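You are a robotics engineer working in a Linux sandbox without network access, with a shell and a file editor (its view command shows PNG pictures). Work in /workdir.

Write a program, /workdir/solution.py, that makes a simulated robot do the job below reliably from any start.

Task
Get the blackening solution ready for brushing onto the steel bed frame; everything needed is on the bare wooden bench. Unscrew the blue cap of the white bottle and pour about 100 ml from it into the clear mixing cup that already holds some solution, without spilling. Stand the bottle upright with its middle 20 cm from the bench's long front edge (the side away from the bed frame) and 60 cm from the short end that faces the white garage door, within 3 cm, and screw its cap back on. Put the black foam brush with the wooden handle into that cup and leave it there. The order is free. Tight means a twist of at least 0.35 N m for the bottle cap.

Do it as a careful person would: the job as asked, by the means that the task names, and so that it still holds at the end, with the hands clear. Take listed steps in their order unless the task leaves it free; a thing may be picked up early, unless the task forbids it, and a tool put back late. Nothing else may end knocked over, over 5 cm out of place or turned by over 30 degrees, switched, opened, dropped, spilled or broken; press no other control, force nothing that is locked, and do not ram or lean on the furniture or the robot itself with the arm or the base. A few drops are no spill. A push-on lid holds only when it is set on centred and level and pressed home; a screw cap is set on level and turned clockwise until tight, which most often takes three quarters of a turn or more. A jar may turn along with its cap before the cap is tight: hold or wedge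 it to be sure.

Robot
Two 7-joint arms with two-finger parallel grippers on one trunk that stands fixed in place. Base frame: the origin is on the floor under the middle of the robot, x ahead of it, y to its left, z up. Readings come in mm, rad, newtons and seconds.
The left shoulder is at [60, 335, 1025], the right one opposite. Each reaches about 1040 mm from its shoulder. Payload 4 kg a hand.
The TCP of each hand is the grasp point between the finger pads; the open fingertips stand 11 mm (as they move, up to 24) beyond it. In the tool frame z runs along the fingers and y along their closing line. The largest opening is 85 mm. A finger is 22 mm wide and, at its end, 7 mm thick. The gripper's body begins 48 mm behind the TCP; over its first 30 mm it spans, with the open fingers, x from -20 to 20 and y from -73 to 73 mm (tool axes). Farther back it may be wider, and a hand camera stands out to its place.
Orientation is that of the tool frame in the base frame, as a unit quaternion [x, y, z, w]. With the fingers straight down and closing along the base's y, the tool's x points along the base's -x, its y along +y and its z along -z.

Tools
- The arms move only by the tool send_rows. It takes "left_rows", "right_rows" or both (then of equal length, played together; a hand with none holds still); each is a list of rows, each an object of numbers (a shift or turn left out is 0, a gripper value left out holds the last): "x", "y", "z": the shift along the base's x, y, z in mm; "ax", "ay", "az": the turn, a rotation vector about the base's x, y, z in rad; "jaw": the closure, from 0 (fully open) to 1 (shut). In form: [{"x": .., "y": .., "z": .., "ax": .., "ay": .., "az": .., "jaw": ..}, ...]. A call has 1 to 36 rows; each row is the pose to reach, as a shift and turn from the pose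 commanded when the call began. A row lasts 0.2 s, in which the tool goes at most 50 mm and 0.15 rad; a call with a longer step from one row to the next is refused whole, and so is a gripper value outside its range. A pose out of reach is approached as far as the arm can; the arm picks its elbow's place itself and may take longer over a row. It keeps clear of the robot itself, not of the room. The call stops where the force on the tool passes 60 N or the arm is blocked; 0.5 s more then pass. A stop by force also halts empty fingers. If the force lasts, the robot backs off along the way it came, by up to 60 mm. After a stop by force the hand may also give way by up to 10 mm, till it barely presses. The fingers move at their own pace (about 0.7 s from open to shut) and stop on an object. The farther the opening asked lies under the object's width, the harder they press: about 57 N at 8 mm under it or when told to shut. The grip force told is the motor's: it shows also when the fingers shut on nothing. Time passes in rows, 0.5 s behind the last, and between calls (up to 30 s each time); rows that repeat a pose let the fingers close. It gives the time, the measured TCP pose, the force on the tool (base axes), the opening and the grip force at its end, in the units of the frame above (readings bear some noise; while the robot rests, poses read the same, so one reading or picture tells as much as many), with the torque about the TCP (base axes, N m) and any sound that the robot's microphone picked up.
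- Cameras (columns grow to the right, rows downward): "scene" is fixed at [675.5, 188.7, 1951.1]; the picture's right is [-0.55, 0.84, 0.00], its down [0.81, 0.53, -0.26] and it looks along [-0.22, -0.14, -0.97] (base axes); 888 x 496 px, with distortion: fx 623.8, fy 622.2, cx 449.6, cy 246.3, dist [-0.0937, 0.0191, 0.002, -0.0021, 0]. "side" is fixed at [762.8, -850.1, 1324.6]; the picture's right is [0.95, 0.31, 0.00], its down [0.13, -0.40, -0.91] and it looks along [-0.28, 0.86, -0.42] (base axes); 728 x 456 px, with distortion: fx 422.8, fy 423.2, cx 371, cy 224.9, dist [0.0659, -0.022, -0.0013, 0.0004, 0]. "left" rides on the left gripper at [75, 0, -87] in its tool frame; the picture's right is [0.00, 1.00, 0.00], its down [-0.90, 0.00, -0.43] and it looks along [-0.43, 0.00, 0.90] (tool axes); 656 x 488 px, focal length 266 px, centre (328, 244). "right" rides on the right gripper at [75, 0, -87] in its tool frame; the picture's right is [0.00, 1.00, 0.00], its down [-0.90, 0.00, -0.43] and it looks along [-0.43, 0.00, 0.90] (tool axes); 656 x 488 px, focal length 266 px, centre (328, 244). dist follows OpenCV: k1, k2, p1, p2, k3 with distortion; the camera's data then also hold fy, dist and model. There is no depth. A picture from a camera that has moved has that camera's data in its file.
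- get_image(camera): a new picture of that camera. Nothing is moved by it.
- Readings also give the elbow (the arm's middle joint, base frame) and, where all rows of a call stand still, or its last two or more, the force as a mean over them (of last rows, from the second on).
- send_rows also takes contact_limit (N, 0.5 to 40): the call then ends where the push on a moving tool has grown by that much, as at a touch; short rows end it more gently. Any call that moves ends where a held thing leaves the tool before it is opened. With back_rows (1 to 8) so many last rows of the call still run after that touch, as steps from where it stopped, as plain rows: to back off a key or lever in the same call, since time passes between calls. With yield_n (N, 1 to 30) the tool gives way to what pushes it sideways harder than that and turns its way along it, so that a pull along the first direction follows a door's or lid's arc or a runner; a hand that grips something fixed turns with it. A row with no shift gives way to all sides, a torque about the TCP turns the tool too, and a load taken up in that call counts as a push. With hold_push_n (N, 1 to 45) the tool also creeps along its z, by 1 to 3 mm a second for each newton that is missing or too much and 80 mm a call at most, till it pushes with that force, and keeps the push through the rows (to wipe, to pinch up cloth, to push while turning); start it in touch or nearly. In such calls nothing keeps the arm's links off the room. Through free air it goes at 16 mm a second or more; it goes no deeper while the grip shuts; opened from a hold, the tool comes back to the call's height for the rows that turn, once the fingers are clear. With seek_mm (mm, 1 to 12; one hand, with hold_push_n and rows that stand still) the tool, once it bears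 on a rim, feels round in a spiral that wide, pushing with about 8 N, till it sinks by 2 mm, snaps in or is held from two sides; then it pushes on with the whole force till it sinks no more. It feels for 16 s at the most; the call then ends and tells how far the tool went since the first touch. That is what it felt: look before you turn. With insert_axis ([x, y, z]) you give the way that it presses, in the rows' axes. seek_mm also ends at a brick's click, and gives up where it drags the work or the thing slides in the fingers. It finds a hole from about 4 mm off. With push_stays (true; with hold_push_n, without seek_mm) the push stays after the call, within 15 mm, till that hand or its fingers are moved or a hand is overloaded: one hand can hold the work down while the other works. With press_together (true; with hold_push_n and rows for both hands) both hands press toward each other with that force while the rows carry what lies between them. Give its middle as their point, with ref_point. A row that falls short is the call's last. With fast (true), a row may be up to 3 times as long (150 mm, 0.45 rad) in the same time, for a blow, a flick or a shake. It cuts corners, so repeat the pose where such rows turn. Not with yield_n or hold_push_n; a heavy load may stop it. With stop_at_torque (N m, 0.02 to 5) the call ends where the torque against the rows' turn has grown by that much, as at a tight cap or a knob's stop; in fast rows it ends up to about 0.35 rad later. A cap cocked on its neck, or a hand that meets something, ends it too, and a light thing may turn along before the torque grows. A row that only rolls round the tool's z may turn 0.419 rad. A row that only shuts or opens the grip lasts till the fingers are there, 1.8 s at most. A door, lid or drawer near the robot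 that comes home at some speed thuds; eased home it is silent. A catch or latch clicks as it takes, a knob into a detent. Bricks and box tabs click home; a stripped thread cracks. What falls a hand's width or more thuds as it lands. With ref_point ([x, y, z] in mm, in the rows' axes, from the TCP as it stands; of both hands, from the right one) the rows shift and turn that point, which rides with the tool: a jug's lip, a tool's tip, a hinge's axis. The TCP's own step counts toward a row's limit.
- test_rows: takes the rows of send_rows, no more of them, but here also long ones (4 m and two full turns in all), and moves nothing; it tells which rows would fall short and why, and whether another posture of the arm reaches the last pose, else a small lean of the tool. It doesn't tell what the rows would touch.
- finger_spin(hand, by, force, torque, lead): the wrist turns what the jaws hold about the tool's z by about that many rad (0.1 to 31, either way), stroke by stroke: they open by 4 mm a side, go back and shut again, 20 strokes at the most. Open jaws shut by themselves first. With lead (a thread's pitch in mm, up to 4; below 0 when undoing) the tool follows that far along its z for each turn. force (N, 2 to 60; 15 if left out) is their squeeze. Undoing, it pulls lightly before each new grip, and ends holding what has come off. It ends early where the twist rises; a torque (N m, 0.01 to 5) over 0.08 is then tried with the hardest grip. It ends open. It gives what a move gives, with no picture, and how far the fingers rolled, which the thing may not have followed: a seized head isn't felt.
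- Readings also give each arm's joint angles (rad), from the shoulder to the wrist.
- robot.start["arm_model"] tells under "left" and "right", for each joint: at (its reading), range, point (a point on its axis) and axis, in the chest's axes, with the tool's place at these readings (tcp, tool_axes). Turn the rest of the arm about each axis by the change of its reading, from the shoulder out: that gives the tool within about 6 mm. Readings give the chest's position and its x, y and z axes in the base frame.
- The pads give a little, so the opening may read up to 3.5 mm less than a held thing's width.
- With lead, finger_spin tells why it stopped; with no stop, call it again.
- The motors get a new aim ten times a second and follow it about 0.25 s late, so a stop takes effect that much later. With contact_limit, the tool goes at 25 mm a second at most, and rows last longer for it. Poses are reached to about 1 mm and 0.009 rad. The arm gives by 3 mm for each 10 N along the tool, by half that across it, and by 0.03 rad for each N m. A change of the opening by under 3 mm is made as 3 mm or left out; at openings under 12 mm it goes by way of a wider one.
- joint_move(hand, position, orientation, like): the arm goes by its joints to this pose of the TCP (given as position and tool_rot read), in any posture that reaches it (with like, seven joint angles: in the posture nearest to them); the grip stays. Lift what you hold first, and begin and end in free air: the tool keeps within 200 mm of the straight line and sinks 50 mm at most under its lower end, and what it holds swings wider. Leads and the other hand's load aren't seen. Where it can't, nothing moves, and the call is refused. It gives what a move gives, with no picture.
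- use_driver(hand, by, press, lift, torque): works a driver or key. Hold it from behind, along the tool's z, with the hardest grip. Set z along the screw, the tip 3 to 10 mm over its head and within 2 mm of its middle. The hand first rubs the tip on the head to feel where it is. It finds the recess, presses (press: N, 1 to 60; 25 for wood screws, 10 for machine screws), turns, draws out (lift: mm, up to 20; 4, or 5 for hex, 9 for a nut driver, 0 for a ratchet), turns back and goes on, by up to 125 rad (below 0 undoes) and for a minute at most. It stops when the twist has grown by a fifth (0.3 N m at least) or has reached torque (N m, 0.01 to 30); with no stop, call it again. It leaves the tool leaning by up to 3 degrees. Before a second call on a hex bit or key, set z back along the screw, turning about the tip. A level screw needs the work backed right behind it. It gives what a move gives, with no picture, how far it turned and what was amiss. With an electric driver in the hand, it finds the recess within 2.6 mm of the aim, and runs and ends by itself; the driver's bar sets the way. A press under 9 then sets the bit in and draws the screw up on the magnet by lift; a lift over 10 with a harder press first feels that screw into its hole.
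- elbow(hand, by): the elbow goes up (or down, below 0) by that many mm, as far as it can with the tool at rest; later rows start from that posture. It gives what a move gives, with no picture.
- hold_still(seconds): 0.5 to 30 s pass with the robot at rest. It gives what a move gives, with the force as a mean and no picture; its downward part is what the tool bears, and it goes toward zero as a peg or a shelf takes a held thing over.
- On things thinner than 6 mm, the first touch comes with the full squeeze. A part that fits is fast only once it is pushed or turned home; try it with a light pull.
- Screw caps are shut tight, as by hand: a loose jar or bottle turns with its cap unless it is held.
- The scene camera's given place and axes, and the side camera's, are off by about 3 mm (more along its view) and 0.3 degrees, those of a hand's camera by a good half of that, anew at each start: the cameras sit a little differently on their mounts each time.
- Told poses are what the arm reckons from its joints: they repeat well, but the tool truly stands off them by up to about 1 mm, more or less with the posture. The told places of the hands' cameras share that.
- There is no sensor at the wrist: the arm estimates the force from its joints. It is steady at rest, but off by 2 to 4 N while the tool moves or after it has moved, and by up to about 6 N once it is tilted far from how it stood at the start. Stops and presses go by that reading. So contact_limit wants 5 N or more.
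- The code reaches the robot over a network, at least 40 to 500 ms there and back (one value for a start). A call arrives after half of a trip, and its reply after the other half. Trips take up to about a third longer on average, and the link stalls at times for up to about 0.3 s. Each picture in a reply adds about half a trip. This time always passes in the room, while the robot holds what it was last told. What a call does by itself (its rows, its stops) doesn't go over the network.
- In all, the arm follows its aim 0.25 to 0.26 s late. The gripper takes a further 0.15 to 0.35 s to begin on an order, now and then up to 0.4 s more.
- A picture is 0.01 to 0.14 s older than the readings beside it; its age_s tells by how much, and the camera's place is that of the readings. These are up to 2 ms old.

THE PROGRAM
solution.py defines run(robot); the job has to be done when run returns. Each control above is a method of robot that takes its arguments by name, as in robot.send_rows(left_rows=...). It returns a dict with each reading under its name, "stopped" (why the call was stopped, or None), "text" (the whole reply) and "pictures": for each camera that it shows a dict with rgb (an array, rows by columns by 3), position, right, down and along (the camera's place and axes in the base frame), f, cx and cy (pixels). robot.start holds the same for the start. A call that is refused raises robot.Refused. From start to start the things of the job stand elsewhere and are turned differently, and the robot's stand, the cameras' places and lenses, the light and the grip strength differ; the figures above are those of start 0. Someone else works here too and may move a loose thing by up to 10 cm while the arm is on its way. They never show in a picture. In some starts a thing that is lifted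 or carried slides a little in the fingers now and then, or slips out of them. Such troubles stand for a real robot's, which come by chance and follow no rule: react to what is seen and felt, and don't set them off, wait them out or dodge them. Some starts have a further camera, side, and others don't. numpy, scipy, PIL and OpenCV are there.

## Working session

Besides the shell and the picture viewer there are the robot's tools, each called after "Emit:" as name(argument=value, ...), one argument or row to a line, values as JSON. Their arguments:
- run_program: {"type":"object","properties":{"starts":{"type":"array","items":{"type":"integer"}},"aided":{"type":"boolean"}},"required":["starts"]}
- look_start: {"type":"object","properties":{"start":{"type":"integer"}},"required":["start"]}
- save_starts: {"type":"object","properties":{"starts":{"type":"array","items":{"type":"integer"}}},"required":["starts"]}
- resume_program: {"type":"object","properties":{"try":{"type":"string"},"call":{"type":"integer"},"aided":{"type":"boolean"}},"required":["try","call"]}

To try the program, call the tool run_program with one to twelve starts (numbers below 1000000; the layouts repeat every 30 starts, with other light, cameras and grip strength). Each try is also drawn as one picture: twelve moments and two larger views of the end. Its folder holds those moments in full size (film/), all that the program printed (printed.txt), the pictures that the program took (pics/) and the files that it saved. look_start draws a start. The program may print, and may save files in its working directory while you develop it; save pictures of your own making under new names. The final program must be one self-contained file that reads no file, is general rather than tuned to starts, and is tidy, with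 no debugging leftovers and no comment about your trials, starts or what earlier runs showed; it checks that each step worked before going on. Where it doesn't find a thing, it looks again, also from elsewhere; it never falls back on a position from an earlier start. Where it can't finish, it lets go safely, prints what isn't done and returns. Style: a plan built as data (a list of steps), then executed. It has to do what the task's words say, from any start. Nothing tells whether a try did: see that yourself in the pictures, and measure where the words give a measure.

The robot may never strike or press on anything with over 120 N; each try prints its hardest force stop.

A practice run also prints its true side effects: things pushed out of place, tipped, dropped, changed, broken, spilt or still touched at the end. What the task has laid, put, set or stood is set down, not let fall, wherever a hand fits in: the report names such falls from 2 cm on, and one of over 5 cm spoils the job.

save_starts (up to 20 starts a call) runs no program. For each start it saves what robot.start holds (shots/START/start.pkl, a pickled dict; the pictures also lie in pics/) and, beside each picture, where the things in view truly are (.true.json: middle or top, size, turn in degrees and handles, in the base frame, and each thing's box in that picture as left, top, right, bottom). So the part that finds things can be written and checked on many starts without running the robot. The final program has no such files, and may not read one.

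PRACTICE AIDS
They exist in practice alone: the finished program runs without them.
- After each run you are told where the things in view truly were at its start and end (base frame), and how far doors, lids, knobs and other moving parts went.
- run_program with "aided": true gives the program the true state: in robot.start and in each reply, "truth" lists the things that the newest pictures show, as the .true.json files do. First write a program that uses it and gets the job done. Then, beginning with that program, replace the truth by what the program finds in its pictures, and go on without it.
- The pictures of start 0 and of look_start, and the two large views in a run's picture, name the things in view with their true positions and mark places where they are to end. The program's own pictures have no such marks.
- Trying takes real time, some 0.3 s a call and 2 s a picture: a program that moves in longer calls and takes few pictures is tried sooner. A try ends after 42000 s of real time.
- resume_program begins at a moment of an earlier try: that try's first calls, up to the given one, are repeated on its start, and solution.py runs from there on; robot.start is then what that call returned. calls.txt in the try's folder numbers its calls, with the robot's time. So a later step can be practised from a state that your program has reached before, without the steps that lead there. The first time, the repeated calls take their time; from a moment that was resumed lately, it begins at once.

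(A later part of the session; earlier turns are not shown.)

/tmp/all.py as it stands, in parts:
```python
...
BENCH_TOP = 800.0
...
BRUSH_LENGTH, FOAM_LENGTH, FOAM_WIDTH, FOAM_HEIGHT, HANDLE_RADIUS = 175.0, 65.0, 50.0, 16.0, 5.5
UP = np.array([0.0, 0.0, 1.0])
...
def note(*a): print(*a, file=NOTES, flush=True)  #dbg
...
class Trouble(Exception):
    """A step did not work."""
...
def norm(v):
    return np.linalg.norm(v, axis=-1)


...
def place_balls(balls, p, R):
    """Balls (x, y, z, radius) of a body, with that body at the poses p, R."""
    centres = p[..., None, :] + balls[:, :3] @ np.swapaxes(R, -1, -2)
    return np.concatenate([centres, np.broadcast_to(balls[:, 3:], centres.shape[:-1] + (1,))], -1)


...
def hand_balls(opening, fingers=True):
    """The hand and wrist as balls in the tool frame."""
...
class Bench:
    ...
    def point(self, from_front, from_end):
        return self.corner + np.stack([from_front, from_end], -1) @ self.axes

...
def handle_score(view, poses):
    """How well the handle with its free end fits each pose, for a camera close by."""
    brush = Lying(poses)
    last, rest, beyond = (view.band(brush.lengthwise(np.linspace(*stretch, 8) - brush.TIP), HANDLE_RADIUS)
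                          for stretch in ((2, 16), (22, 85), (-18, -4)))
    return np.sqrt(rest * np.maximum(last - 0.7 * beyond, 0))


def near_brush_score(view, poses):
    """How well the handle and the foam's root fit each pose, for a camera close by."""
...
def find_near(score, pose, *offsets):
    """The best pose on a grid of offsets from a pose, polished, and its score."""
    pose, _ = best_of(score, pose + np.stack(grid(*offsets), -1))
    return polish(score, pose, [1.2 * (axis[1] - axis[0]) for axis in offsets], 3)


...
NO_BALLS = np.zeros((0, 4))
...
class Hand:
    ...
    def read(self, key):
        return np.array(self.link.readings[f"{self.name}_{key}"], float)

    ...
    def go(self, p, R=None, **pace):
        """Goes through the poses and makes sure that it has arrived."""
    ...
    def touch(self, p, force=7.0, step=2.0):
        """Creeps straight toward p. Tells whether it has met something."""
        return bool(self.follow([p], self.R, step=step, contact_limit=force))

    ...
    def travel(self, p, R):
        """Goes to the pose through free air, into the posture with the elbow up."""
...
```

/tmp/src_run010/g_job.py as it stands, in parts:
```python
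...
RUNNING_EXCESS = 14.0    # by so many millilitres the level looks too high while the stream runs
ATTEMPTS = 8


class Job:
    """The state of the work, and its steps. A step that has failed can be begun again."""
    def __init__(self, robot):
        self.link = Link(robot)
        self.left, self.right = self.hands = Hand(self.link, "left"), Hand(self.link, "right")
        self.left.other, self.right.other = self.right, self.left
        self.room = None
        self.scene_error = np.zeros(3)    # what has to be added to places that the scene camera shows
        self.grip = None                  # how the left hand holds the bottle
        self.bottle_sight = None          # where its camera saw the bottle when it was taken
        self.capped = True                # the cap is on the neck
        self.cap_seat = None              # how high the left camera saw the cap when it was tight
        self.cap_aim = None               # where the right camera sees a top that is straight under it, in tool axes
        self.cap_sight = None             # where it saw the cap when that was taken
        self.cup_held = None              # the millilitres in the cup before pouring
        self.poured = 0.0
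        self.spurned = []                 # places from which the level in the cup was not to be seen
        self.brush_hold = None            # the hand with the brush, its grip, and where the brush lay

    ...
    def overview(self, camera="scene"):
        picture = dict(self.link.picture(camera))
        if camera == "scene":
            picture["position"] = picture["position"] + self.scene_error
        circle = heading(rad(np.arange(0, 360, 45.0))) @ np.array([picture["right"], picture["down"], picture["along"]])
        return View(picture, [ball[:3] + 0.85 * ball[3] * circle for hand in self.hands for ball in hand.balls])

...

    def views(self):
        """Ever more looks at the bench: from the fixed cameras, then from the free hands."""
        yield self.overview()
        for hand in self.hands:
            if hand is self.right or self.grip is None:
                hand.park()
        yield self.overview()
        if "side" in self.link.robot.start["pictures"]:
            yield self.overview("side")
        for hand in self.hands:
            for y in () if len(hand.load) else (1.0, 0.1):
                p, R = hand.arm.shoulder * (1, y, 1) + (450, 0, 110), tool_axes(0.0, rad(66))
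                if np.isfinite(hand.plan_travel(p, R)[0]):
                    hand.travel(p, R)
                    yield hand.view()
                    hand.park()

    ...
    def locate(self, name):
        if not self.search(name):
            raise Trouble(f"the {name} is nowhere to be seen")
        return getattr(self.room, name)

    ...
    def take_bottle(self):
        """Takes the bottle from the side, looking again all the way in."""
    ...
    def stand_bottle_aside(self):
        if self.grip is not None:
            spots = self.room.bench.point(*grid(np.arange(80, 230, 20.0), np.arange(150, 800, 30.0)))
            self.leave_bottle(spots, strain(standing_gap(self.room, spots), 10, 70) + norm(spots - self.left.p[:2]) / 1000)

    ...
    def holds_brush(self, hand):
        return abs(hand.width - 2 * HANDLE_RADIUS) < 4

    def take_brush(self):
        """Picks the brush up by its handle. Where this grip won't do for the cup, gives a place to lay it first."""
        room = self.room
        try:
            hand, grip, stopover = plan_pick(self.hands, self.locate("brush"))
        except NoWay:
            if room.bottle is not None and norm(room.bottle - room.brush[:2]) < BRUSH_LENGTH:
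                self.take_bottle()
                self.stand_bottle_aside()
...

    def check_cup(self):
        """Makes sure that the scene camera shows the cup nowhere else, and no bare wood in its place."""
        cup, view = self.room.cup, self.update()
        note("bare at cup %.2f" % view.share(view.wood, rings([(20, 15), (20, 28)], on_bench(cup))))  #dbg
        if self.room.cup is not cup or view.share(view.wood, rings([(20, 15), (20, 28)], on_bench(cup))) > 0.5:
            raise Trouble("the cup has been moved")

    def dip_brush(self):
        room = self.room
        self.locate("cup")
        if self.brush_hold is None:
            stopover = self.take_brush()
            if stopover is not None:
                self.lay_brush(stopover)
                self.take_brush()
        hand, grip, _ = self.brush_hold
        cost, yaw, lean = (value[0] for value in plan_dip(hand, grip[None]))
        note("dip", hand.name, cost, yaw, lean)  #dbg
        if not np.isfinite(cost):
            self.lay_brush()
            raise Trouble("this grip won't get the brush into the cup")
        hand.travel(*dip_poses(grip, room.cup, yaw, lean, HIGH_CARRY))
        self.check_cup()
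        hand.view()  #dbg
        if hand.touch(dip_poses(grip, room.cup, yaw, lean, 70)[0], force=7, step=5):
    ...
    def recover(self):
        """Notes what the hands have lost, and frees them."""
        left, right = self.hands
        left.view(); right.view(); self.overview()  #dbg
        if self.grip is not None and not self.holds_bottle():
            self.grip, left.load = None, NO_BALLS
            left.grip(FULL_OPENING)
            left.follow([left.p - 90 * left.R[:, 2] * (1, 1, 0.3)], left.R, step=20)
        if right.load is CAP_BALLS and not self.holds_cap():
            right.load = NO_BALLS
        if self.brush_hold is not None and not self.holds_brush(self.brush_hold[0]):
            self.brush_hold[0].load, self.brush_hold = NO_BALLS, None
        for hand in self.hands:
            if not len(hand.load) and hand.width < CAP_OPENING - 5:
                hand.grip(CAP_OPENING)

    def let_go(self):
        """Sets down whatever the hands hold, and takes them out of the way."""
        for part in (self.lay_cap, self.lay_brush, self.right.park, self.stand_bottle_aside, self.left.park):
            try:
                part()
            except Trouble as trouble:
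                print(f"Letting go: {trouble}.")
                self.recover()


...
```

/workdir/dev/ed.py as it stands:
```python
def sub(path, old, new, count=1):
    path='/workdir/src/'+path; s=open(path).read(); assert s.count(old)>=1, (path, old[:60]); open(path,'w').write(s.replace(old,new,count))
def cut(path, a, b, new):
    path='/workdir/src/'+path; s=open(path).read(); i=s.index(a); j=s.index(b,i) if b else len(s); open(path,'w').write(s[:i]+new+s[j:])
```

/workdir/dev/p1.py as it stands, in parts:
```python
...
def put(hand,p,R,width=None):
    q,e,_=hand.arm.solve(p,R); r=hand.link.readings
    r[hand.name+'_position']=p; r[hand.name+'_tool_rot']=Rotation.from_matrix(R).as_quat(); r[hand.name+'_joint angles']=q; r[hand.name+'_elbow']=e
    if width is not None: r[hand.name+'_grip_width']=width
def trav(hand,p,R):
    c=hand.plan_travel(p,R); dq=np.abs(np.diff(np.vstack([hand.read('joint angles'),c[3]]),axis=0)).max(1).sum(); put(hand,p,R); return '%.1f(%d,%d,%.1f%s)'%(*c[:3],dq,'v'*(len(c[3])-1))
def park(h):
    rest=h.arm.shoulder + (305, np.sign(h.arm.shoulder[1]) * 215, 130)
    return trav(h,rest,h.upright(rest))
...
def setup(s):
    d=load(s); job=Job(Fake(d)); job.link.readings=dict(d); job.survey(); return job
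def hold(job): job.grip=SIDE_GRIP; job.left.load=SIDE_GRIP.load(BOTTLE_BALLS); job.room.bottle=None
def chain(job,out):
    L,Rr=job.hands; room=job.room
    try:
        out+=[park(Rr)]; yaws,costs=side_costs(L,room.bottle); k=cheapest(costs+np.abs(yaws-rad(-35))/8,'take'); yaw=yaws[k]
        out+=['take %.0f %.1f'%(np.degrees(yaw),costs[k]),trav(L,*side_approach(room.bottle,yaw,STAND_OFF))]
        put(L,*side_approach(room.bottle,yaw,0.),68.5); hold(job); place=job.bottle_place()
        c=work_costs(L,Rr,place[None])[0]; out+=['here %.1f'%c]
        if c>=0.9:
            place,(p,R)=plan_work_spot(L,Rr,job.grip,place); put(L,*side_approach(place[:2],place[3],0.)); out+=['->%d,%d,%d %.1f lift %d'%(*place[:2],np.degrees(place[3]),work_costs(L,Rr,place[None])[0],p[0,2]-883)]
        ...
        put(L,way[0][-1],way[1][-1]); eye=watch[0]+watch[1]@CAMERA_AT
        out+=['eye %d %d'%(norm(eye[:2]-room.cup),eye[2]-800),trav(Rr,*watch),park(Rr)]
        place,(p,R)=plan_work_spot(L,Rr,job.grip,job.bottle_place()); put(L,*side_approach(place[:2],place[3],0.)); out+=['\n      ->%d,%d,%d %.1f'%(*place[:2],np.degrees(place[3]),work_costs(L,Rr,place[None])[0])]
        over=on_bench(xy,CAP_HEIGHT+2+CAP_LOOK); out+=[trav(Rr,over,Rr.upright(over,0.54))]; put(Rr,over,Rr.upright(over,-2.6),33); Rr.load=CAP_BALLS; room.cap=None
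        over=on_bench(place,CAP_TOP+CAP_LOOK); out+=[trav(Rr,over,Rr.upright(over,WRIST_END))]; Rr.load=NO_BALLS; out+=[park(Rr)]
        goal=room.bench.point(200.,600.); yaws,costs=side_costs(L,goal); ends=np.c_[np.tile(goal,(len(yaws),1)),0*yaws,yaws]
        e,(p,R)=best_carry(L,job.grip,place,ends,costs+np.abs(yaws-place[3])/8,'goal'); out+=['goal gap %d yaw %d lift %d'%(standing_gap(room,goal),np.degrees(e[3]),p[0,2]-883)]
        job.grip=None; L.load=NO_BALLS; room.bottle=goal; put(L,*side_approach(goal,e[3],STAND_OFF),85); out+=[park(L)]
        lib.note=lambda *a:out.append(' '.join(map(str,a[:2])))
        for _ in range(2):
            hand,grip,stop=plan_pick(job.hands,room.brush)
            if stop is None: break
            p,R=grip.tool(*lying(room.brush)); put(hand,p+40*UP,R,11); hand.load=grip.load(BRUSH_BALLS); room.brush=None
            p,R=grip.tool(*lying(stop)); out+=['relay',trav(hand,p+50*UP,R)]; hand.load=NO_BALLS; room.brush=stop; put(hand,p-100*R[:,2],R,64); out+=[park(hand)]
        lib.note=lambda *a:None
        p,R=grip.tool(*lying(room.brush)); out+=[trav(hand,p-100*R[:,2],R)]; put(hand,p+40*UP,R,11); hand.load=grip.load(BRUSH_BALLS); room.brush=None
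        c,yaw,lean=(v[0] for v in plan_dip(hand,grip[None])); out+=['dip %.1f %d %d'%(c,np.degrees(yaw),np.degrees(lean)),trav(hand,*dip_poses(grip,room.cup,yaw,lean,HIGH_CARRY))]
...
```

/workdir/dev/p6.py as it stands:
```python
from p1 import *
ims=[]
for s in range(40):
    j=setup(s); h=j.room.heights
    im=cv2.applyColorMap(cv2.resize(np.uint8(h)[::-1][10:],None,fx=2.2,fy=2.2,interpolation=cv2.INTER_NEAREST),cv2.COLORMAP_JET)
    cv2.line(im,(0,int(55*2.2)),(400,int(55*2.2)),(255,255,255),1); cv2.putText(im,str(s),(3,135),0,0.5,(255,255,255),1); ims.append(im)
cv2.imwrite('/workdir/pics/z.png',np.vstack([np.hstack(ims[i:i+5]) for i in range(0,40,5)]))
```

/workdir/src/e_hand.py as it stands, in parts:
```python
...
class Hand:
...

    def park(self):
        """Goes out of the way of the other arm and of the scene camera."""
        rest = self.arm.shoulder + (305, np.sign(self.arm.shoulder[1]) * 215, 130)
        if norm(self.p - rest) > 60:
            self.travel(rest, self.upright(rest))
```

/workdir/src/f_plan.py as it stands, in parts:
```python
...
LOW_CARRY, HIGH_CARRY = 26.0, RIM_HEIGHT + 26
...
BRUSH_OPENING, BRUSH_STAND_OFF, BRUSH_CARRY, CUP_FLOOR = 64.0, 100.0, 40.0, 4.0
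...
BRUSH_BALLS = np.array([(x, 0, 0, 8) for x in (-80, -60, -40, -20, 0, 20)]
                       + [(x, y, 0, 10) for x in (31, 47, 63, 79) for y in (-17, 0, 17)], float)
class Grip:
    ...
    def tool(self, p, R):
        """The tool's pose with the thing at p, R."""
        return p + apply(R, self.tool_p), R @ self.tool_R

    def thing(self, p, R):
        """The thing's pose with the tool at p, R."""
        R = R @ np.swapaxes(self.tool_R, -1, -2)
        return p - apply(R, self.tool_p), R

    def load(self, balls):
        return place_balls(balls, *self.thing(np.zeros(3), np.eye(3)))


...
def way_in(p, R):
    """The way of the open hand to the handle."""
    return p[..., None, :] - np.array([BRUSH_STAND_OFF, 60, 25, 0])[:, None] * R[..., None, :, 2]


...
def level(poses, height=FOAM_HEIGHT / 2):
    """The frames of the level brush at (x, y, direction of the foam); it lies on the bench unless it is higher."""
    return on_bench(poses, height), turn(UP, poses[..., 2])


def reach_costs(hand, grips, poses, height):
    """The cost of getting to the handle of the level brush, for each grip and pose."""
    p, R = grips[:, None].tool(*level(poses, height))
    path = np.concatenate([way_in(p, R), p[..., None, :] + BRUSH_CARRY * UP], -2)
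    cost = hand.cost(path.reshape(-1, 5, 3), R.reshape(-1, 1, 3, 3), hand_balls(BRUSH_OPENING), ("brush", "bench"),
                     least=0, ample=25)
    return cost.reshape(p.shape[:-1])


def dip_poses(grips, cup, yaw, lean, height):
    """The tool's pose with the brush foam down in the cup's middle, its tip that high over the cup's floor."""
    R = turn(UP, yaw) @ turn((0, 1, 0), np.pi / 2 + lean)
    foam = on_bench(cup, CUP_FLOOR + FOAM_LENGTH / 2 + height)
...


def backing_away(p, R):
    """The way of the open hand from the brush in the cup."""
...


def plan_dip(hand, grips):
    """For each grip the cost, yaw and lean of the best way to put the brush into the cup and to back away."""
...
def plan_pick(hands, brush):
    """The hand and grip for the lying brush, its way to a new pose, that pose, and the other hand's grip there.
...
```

```bash
cd /workdir && python - <<'E'
import sys; sys.path.insert(0,'dev')
from ed import *
sub('f_plan.py','''("brush", "bench"),
                     least=0, ample=25)''','''("brush", "bench"),
                     hand.other.balls, 0, 25)''')
sub('g_job.py','''ATTEMPTS = 8
''','''ATTEMPTS = 8

Hold = namedtuple("Hold", "hand grip home firm")
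''')
sub('g_job.py','''# the hand with the brush, its grip, and where the brush lay''','''# the hand with the brush, its grip, where it may lay it, whether that grip is deep''')
sub('g_job.py','''        for hand in self.hands:
            if hand is self.right or self.grip is None:
                hand.park()
        yield self.overview()''','''        self.park()
        yield self.overview()''')
sub('g_job.py','''    def views(self):''','''    def park(self):
        """Takes the hands out of the way, the steeper one first, but for the one that holds the bottle."""
        for hand in sorted(self.hands, key=lambda hand: hand.R[2, 2]):
            if hand is self.right or self.grip is None:
                hand.park()

    def views(self):''')
cut('g_job.py','    def take_brush(self):','    def check_cup(self):','''    def check_brush(self):
        if not self.holds_brush(self.brush_hold.hand):
            raise Trouble("the brush is not in the hand")

    def pinch_brush(self, hand, grip):
        """Closes the fingertips on the handle of the lying brush."""
        room = self.room
        p, R = grip.tool(*level(room.brush))
        hand.grip(BRUSH_OPENING)
        hand.travel(way_in(p, R)[0], R)
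        view, offsets = hand.view(), np.arange(-20, 21, 2.0)
        pose, value = find_near(lambda b: near_brush_score(view, b), room.brush, offsets, offsets, offsets[::2] / 130)
        note("brush near", pose, "%.2f" % value)  #dbg
        if value < 0.48:
            raise Trouble("the brush is not under the hand")
        p, R = grip.tool(*level(pose))
        hand.go(way_in(p, R)[1:3], R, step=15)
        if hand.touch(p, force=8, step=2.5):
            hand.go(hand.p + 1.5 * UP)
        view = hand.view()
        note("handle", hand.p - p, *find_near(lambda b: handle_score(view, b), pose, offsets[7:14], offsets[7:14], offsets[9:12] / 60))  #dbg
        hand.grip(0)
        note("brush width", hand.width, hand.p)  #dbg
        if not self.holds_brush(hand):
            raise Trouble("the fingers have missed the handle")
        hand.load, self.brush_hold, room.brush = grip.load(BRUSH_BALLS), Hold(hand, grip, pose, False), None

    def hand_over(self, deep):
        """Lets the other hand take the handle's end deep between its pads."""
        giver, grip, home, _ = self.brush_hold
        taker = giver.other
        p, R = deep.tool(*grip.thing(giver.p, giver.R))
        taker.grip(BRUSH_OPENING)
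        taker.travel(way_in(p, R)[0], R)
        self.check_brush()
        taker.go(way_in(p, R)[1:], R, step=15)
        taker.view()  #dbg
        self.check_brush()
        taker.grip(0)
        note("taken over", taker.width, giver.width, taker.read("force"), giver.read("force"))  #dbg
        if not self.holds_brush(taker):
            raise Trouble("the other hand has missed the handle")
        giver.grip(BRUSH_OPENING)
        giver.load, taker.load, self.brush_hold = NO_BALLS, deep.load(BRUSH_BALLS), Hold(taker, deep, home, True)
        giver.go(way_in(giver.p, giver.R)[0], step=20)
        giver.park()

    def take_brush(self):
        """Brings the brush, close over the bench, to where both hands reach it, and hands it over there."""
        room = self.room
        for _ in range(3):
            if self.brush_hold is not None and self.brush_hold.firm:
                return
            self.lay_brush()
            self.park()
            try:
                hand, grip, way, pose, deep = plan_pick(self.hands, self.locate("brush"))
            except NoWay:
                if room.bottle is not None and norm(room.bottle - room.brush[:2]) < BRUSH_LENGTH:
                    self.take_bottle()
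                    self.stand_bottle_aside()
                raise
            self.pinch_brush(hand, grip)
            hand.go(*way, step=22)
            self.brush_hold = Hold(hand, grip, pose, False)
            if deep is not None:
                self.hand_over(deep)
        raise Trouble("the brush could not be handed over")

    def release_brush(self):
        self.check_brush()
        hand = self.brush_hold.hand
        hand.grip(BRUSH_OPENING)
        hand.load, self.brush_hold = NO_BALLS, None

    def lay_brush(self):
        """Lays the brush on the bench if a hand has it."""
        if self.brush_hold is not None:
            hand, grip, home, _ = self.brush_hold
            hand.other.park()
            p, R = grip.tool(*level(home, BRUSH_CARRY))
            if norm(hand.p - p) > 20:
                hand.travel(p, R)
            balls = place_balls(hand_balls(BRUSH_OPENING), p, R)
            hand.touch(p - (np.min(balls[:, 2] - balls[:, 3]) - BENCH_TOP) * UP, force=8, step=4)
            self.release_brush()
            self.room.brush = home
            hand.go(way_in(hand.p, R)[0], step=20)
            hand.park()

''')
cut('g_job.py','''        if self.brush_hold is None:
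            stopover''','        cost, yaw, lean','''        self.take_brush()
        hand, grip = self.brush_hold[:2]
''')
sub('g_job.py','''not self.holds_brush(self.brush_hold[0]):
            self.brush_hold[0].load''','''not self.holds_brush(self.brush_hold.hand):
            self.brush_hold.hand.load''')
s=open('dev/p1.py').read()
a=s.index("        lib.note=lambda *a:out.append(' '.join(map(str,a[:2])))"); b=s.index("    except Trouble")
s=s[:a]+"        brush_chain(job,out)\n"+s[b:]
s=s.replace("def chain(job,out):",'''def brush_chain(job,out):
    room=job.room
    for _ in range(3):
        lib.note=lambda *a:out.append(' '.join(map(str,a)))
        hand,grip,way,pose,deep=plan_pick(job.hands,room.brush); lib.note=lambda *a:None
        p,R=grip.tool(*level(room.brush)); job.link.readings[hand.name+'_grip_width']=64; out+=[trav(hand,way_in(p,R)[0],R)]
        put(hand,way[0][-1],way[1][-1],10); hand.load=grip.load(BRUSH_BALLS); room.brush=None
        if deep is not None: break
        p,R=grip.tool(*level(pose)); hand.load=NO_BALLS; room.brush=pose; put(hand,way_in(p,R)[0],R,64); out+=['RELAY',park(hand)]
    else: raise Trouble('no handover')
    tk=hand.other; p,R=deep.tool(*level(pose,BRUSH_CARRY)); job.link.readings[tk.name+'_grip_width']=64; out+=['taker',trav(tk,way_in(p,R)[0],R)]
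    put(tk,p,R,10); tk.load=deep.load(BRUSH_BALLS); hand.load=NO_BALLS; put(hand,way_in(hand.p,hand.R)[0],hand.R,64); out+=[park(hand)]
    c,yaw,lean=(v[0] for v in plan_dip(tk,deep[None])); out+=['dip %.1f %d %d'%(c,np.degrees(yaw),np.degrees(lean)),trav(tk,*dip_poses(deep,room.cup,yaw,lean,HIGH_CARRY))]
    tk.load=NO_BALLS; room.dipped=True; p,R=dip_poses(deep,room.cup,yaw,lean,0); put(tk,backing_away(p,R)[-1],R,64); out+=[park(tk)]
def chain(job,out):''')
open('dev/p1.py','w').write(s)
open('dev/p8.py','w').write('''from p1 import *
for s in map(int,sys.argv[1:]):
    job=setup(s); room=job.room; out=['%2d'%s]; park(job.left); park(job.right); room.bottle=room.bench.point(200.,600.); t=time.time()
    try: brush_chain(job,out)
    except Trouble as e: out+=['TROUBLE',str(e)]
    print(*out,'t%.0f'%(time.time()-t),flush=True)
''')
E
cd dev && (python p8.py $(seq 0 14) > /tmp/o1 & python p8.py $(seq 15 29) > /tmp/o2; wait; cat /tmp/o1 /tmp/o2 | tr -s ' ' | cut -c1-260)
```

```text
 0 brush plan 0.73 1 right [ 1.99 0. 20.19] [ 0.97 0. -0.22] [5.07 3.8 1.4 ] [0.62 0. 0.79] 0.6(0,0,4.7) taker 0.8(0,50,3.5v) 0.2(0,0,0.6) dip 0.5 192 0 1.2(50,50,3.6v) 0.3(50,0,1.2) t2
 1 brush plan 0.69 1 right [ 1.99 0. 20.19] [ 0.97 0. -0.22] [11.94 25.45 0. ] [0.62 0. 0.79] 0.4(0,0,2.6) taker inf(0,0,4.4) 0.3(50,0,0.8) dip 0.5 168 0 1.1(260,50,1.9v) 0.3(50,0,1.2) t2
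 2 brush plan 0.98 2 right [-0. 0. 18.35] [1. 0. 0.] [-36.99 -3.84 -1.75] [0.37 0. 0.93] 0.4(0,50,1.4) taker 0.8(0,180,2.1) 0.2(0,0,0.6) dip 0.6 180 0 0.9(260,50,2.5) 0.4(50,0,1.1) t1
 3 brush plan 0.80 1 right [ 1.99 0. 20.19] [ 0.97 0. -0.22] [-44.1 -90.81 0.7 ] [0.62 0. 0.79] 0.6(0,0,4.2) taker 0.6(0,110,1.2) 0.2(0,0,0.8) dip 0.5 168 0 1.2(180,50,4.2v) 0.3(50,0,1.2) t1
 4 brush plan 0.85 1 right [ 1.99 0. 20.19] [ 0.97 0. -0.22] [-52.66 89.23 1.05] [0.62 0. 0.79] 0.5(0,0,4.4) taker 0.6(0,110,1.2) 0.2(0,0,0.8) dip 0.5 168 0 1.1(180,50,4.2v) 0.3(50,0,1.2) t1
 5 brush plan 0.89 1 right [ 1.99 0. 20.19] [ 0.97 0. -0.22] [ 4.75 -15.41 -2.44] [0.62 0. 0.79] 0.3(0,0,1.3) taker 0.6(0,110,1.2) 0.2(0,0,0.8) dip 0.5 156 0 1.3(180,50,4.2v) 0.3(50,0,1.1) t1
 6 brush plan 1.09 3 right [ 1.99 0. 20.19] [ 0.97 0. -0.22] [63.77 -0.52 -3.14] [0.62 0. 0.79] 0.2(0,0,0.8) taker 0.6(0,110,1.2) 0.2(0,0,0.6) dip 0.5 204 0 1.0(180,50,1.7v) 0.3(50,0,1.2) t2
 7 brush plan 0.77 1 right [ 1.99 0. 20.19] [ 0.97 0. -0.22] [-26.09 18.54 1.4 ] [0.62 0. 0.79] 0.6(0,0,4.6) taker 0.9(0,110,4.0) 0.3(0,0,0.8) dip 0.5 168 0 1.0(50,50,3.4v) 0.4(50,0,1.2) t1
 8 brush plan 0.99 1 right [ 4.02 0. 20.63] [ 0.89 0. -0.45] [-120.36 -46.02 0.7 ] [0.72 0. 0.69] 0.6(0,0,4.1) taker 0.6(0,110,1.2) 0.3(0,0,0.9) dip 0.5 156 0 1.1(260,50,3.4) 0.3(50,0,1.2) t1
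 9 brush plan 1.06 1 right [ 1.99 0. 20.19] [-0.97 -0. 0.22] [-5.76 64.57 2.09] [0.37 0. 0.93] 0.3(0,0,2.1) taker 1.0(0,180,3.5) 0.2(0,0,0.8) dip 0.6 132 0 1.2(260,50,3.1v) 0.4(50,0,1.0) t2
10 brush plan 1.00 3 right [ 1.99 0. 20.19] [-0.97 -0. 0.22] [-3.51 2.81 2.44] [0.37 0. 0.93] 0.4(0,0,2.8) taker 0.8(0,180,2.7) 0.3(0,0,0.9) dip 0.6 192 0 1.2(110,50,3.8v) 0.3(50,0,0.9) t2
11 brush plan 0.84 2 right [ 1.99 0. 20.19] [ 0.97 0. -0.22] [10.77 5.44 -2.09] [0.62 0. 0.79] 0.3(0,0,1.3) taker 0.7(50,50,1.7) 0.3(50,0,0.7) dip 0.5 180 0 1.7(50,50,3.4v) 0.2(50,0,1.1) t2
12 brush plan 0.99 1 right [ 1.99 0. 20.19] [-0.97 -0. 0.22] [-7.22 7.41 2.09] [0.37 0. 0.93] 0.4(0,0,2.5) taker 0.9(0,180,3.3) 0.3(0,0,0.8) dip 0.6 168 0 1.4(260,50,2.7v) 0.2(50,0,0.7) t2
13 brush plan 0.84 1 right [-0. 0. 18.35] [1. 0. 0.] [ 9.18 40.5 -1.05] [0.37 0. 0.93] 0.3(0,0,1.6) taker 0.8(0,50,2.9v) 0.2(0,0,0.6) dip 0.6 180 0 0.9(110,50,2.0) 0.4(50,0,1.1) t1
14 brush plan 0.70 1 right [-0. 0. 18.35] [1. 0. 0.] [-1.32 16.41 -0.35] [0.37 0. 0.93] 0.4(0,50,2.4) taker 0.9(0,110,2.2) 0.2(0,0,0.7) dip 0.6 192 0 1.1(110,50,3.0v) 0.3(50,0,0.9) t1
15 brush plan 1.81 2 right [ 4.02 0. 20.63] [ 0.89 0. -0.45] [-84.53 -37.6 0. ] [0.72 0. 0.69] 1.0(50,0,3.9) taker 0.6(0,110,1.1) 0.2(0,0,0.7) dip 0.5 204 0 0.9(180,50,1.5v) 0.3(50,0,1.2) t1
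16 brush plan 0.96 2 right [-0. 0. 18.35] [1. 0. 0.] [18.4 53.3 -1.75] [0.37 0. 0.93] 0.2(0,0,0.8) taker 1.2(0,0,3.0v) 0.2(0,0,0.5) dip 0.6 192 0 1.2(110,50,2.0) 0.3(50,0,0.9) t1
17 brush plan 0.72 1 right [ 1.99 0. 20.19] [ 0.97 0. -0.22] [ 6.12 42.07 0.7 ] [0.62 0. 0.79] 0.5(0,0,4.2) taker 0.6(0,110,1.1) 0.2(0,0,0.6) dip 0.5 144 0 1.3(110,110,4.3v) 0.4(50,0,1.1) t2
18 brush plan 0.85 2 right [-0. 0. 18.35] [1. 0. 0.] [36.29 -4.76 -1.05] [0.37 0. 0.93] 0.4(0,0,2.1) taker 0.7(0,180,2.2) 0.3(0,0,0.8) dip 0.6 132 0 1.3(260,50,2.8) 0.3(50,0,1.0) t2
19 brush plan 0.95 1 right [ 1.99 0. 20.19] [ 0.97 0. -0.22] [91.77 67.93 -1.4 ] [0.62 0. 0.79] 0.2(0,0,1.4) taker 1.0(0,0,3.8v) 0.2(0,0,0.8) dip 0.5 168 0 1.2(110,50,3.7v) 0.4(50,0,1.3) t1
20 brush plan 0.64 1 right [ 1.99 0. 20.19] [ 0.97 0. -0.22] [16.42 8.15 -0.35] [0.62 0. 0.79] 0.5(0,0,3.2) taker 0.9(0,110,3.7) 0.3(0,0,0.7) dip 0.5 192 0 1.1(110,50,3.4v) 0.3(50,0,1.3) t1
21 brush plan 0.83 1 right [ 1.99 0. 20.19] [ 0.97 0. -0.22] [-0.92 6.99 -2.09] [0.62 0. 0.79] 0.3(0,0,1.7) taker 1.2(50,50,3.7) 0.2(0,0,0.6) dip 0.5 156 0 1.0(50,50,2.0v) 0.3(50,0,1.2) t1
22 brush plan 0.89 4 right [ 1.99 0. 20.19] [ 0.97 0. -0.22] [81.14 26.03 0.7 ] [0.62 0. 0.79] 0.5(0,0,3.9) taker 1.0(0,50,3.6v) 0.2(0,0,0.6) dip 0.5 192 0 1.1(50,50,3.7v) 0.3(50,0,1.2) t2
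23 brush plan 1.30 9 right [ 1.99 0. 20.19] [ 0.97 0. -0.22] [ 79.86 -266.23 0.7 ] [0.62 0. 0.79] 0.7(0,0,4.6) taker 0.9(0,50,3.6v) 0.3(0,0,0.8) dip 0.5 144 0 1.3(50,50,2.8v) 0.4(50,0,1.1) t2
24 brush plan 0.87 1 right [ 1.99 0. 20.19] [ 0.97 0. -0.22] [74.07 1.96 1.4 ] [0.62 0. 0.79] 0.5(0,0,4.8) taker 0.6(0,110,1.2) 0.2(0,0,0.8) dip 0.5 192 0 1.1(260,50,1.4) 0.3(50,0,1.2) t1
25 brush plan 0.93 3 right [-0. 0. 18.35] [1. 0. 0.] [ -7.85 -10.52 -2.09] [0.37 0. 0.93] 0.3(0,0,1.0) taker 0.8(0,180,2.1) 0.2(0,0,0.7) dip 0.6 156 0 1.2(260,50,4.1v) 0.2(50,0,0.7) t2
26 brush plan 1.07 5 right [ 1.99 0. 20.19] [-0.97 -0. 0.22] [13.95 5.77 2.44] [0.37 0. 0.93] 0.5(0,0,3.4) taker 1.0(0,180,3.4) 0.2(0,0,0.6) dip 0.7 192 0 1.5(260,50,3.1v) 0.4(50,0,1.1) t2
27 brush plan 0.76 1 right [ 1.99 0. 20.19] [ 0.97 0. -0.22] [-14.25 -2.21 1.4 ] [0.62 0. 0.79] 0.6(0,0,4.8) taker 0.6(0,110,1.3) 0.2(0,0,0.8) dip 0.5 168 0 1.2(180,50,3.8v) 0.3(50,0,1.2) t2
28 brush plan 0.78 1 right [ 1.99 0. 20.19] [ 0.97 0. -0.22] [-83.98 -1.22 0.7 ] [0.62 0. 0.79] 0.6(0,0,4.4) taker 0.5(0,110,1.1) 0.3(0,0,0.7) dip 0.5 180 0 0.9(180,50,1.6v) 0.4(50,0,1.1) t1
29 brush plan 0.89 5 right [ 1.99 0. 20.19] [ 0.97 0. -0.22] [ 87.3 -22.14 0.35] [0.62 0. 0.79] 0.5(0,0,3.9) taker 0.6(0,110,1.1) 0.2(0,0,0.7) dip 0.5 192 0 0.9(110,50,1.7v) 0.3(50,0,1.1) t1
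```

```bash
cd /workdir && ls && ls src dev runs | head -150 && cat src/build.sh && wc -l src/*.py
```

```text
__pycache__
dev
geo.py
notes.txt
pics
runs
shots
solution.py
src
start0
tab.py
dev:
b1.py
base.py
c1.py
c2.py
c2e.py
c3.py
c4.py
c5.py
crop.py
d1.py
e1.py
e2.py
ed.py
h1.py
h2.py
h3.py
h4.py
h5.py
h6.py
inhand.json
k1.py
k2.py
lib.py
mk.sh
mont.py
notes.txt
p1.py
p2.py
p3.py
p4.py
p5.py
p6.py
p7.py
p8.py
t1.py
t2.py
t3.py
t4.py
t5.py
t6.py
t7.py
t8.py
t9.py
watchpics.py
x_grip.py

runs:
003_start4
004_start0
005_start0
006_start0
006_start3
007_start0
007_start1
007_start10
007_start11
007_start2
007_start3
007_start4
007_start5
007_start6
007_start7
007_start8
007_start9
008_start0
008_start1
008_start7
008_start8
009_start12
009_start13
009_start14
009_start15
009_start16
009_start17
009_start18
009_start19
009_start20
009_start21
009_start22
009_start23
010_start10
010_start12
010_start18
010_start2
010_start24
010_start25
010_start26
010_start27
010_start28
010_start29
010_start3
010_start5
011_start10
011_start12
011_start25
011_start28
012_start10
012_start12
012_start25
012_start28

src:
a_head.py
b_arm.py
build.sh
c_view.py
d_find.py
e_hand.py
f_plan.py
g_job.py
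#!/bin/bash
# build.sh [final] [extra files] -> solution.py
cd /workdir
if [ "$1" = final ]; then cat src/*.py | grep -v '#dbg' > solution.py
else cat src/*.py "$@" > solution.py; fi
python3 -m py_compile solution.py && wc -l solution.py
   128 src/a_head.py
   138 src/b_arm.py
   180 src/c_view.py
   330 src/d_find.py
   223 src/e_hand.py
   356 src/f_plan.py
   755 src/g_job.py
  2110 total
```

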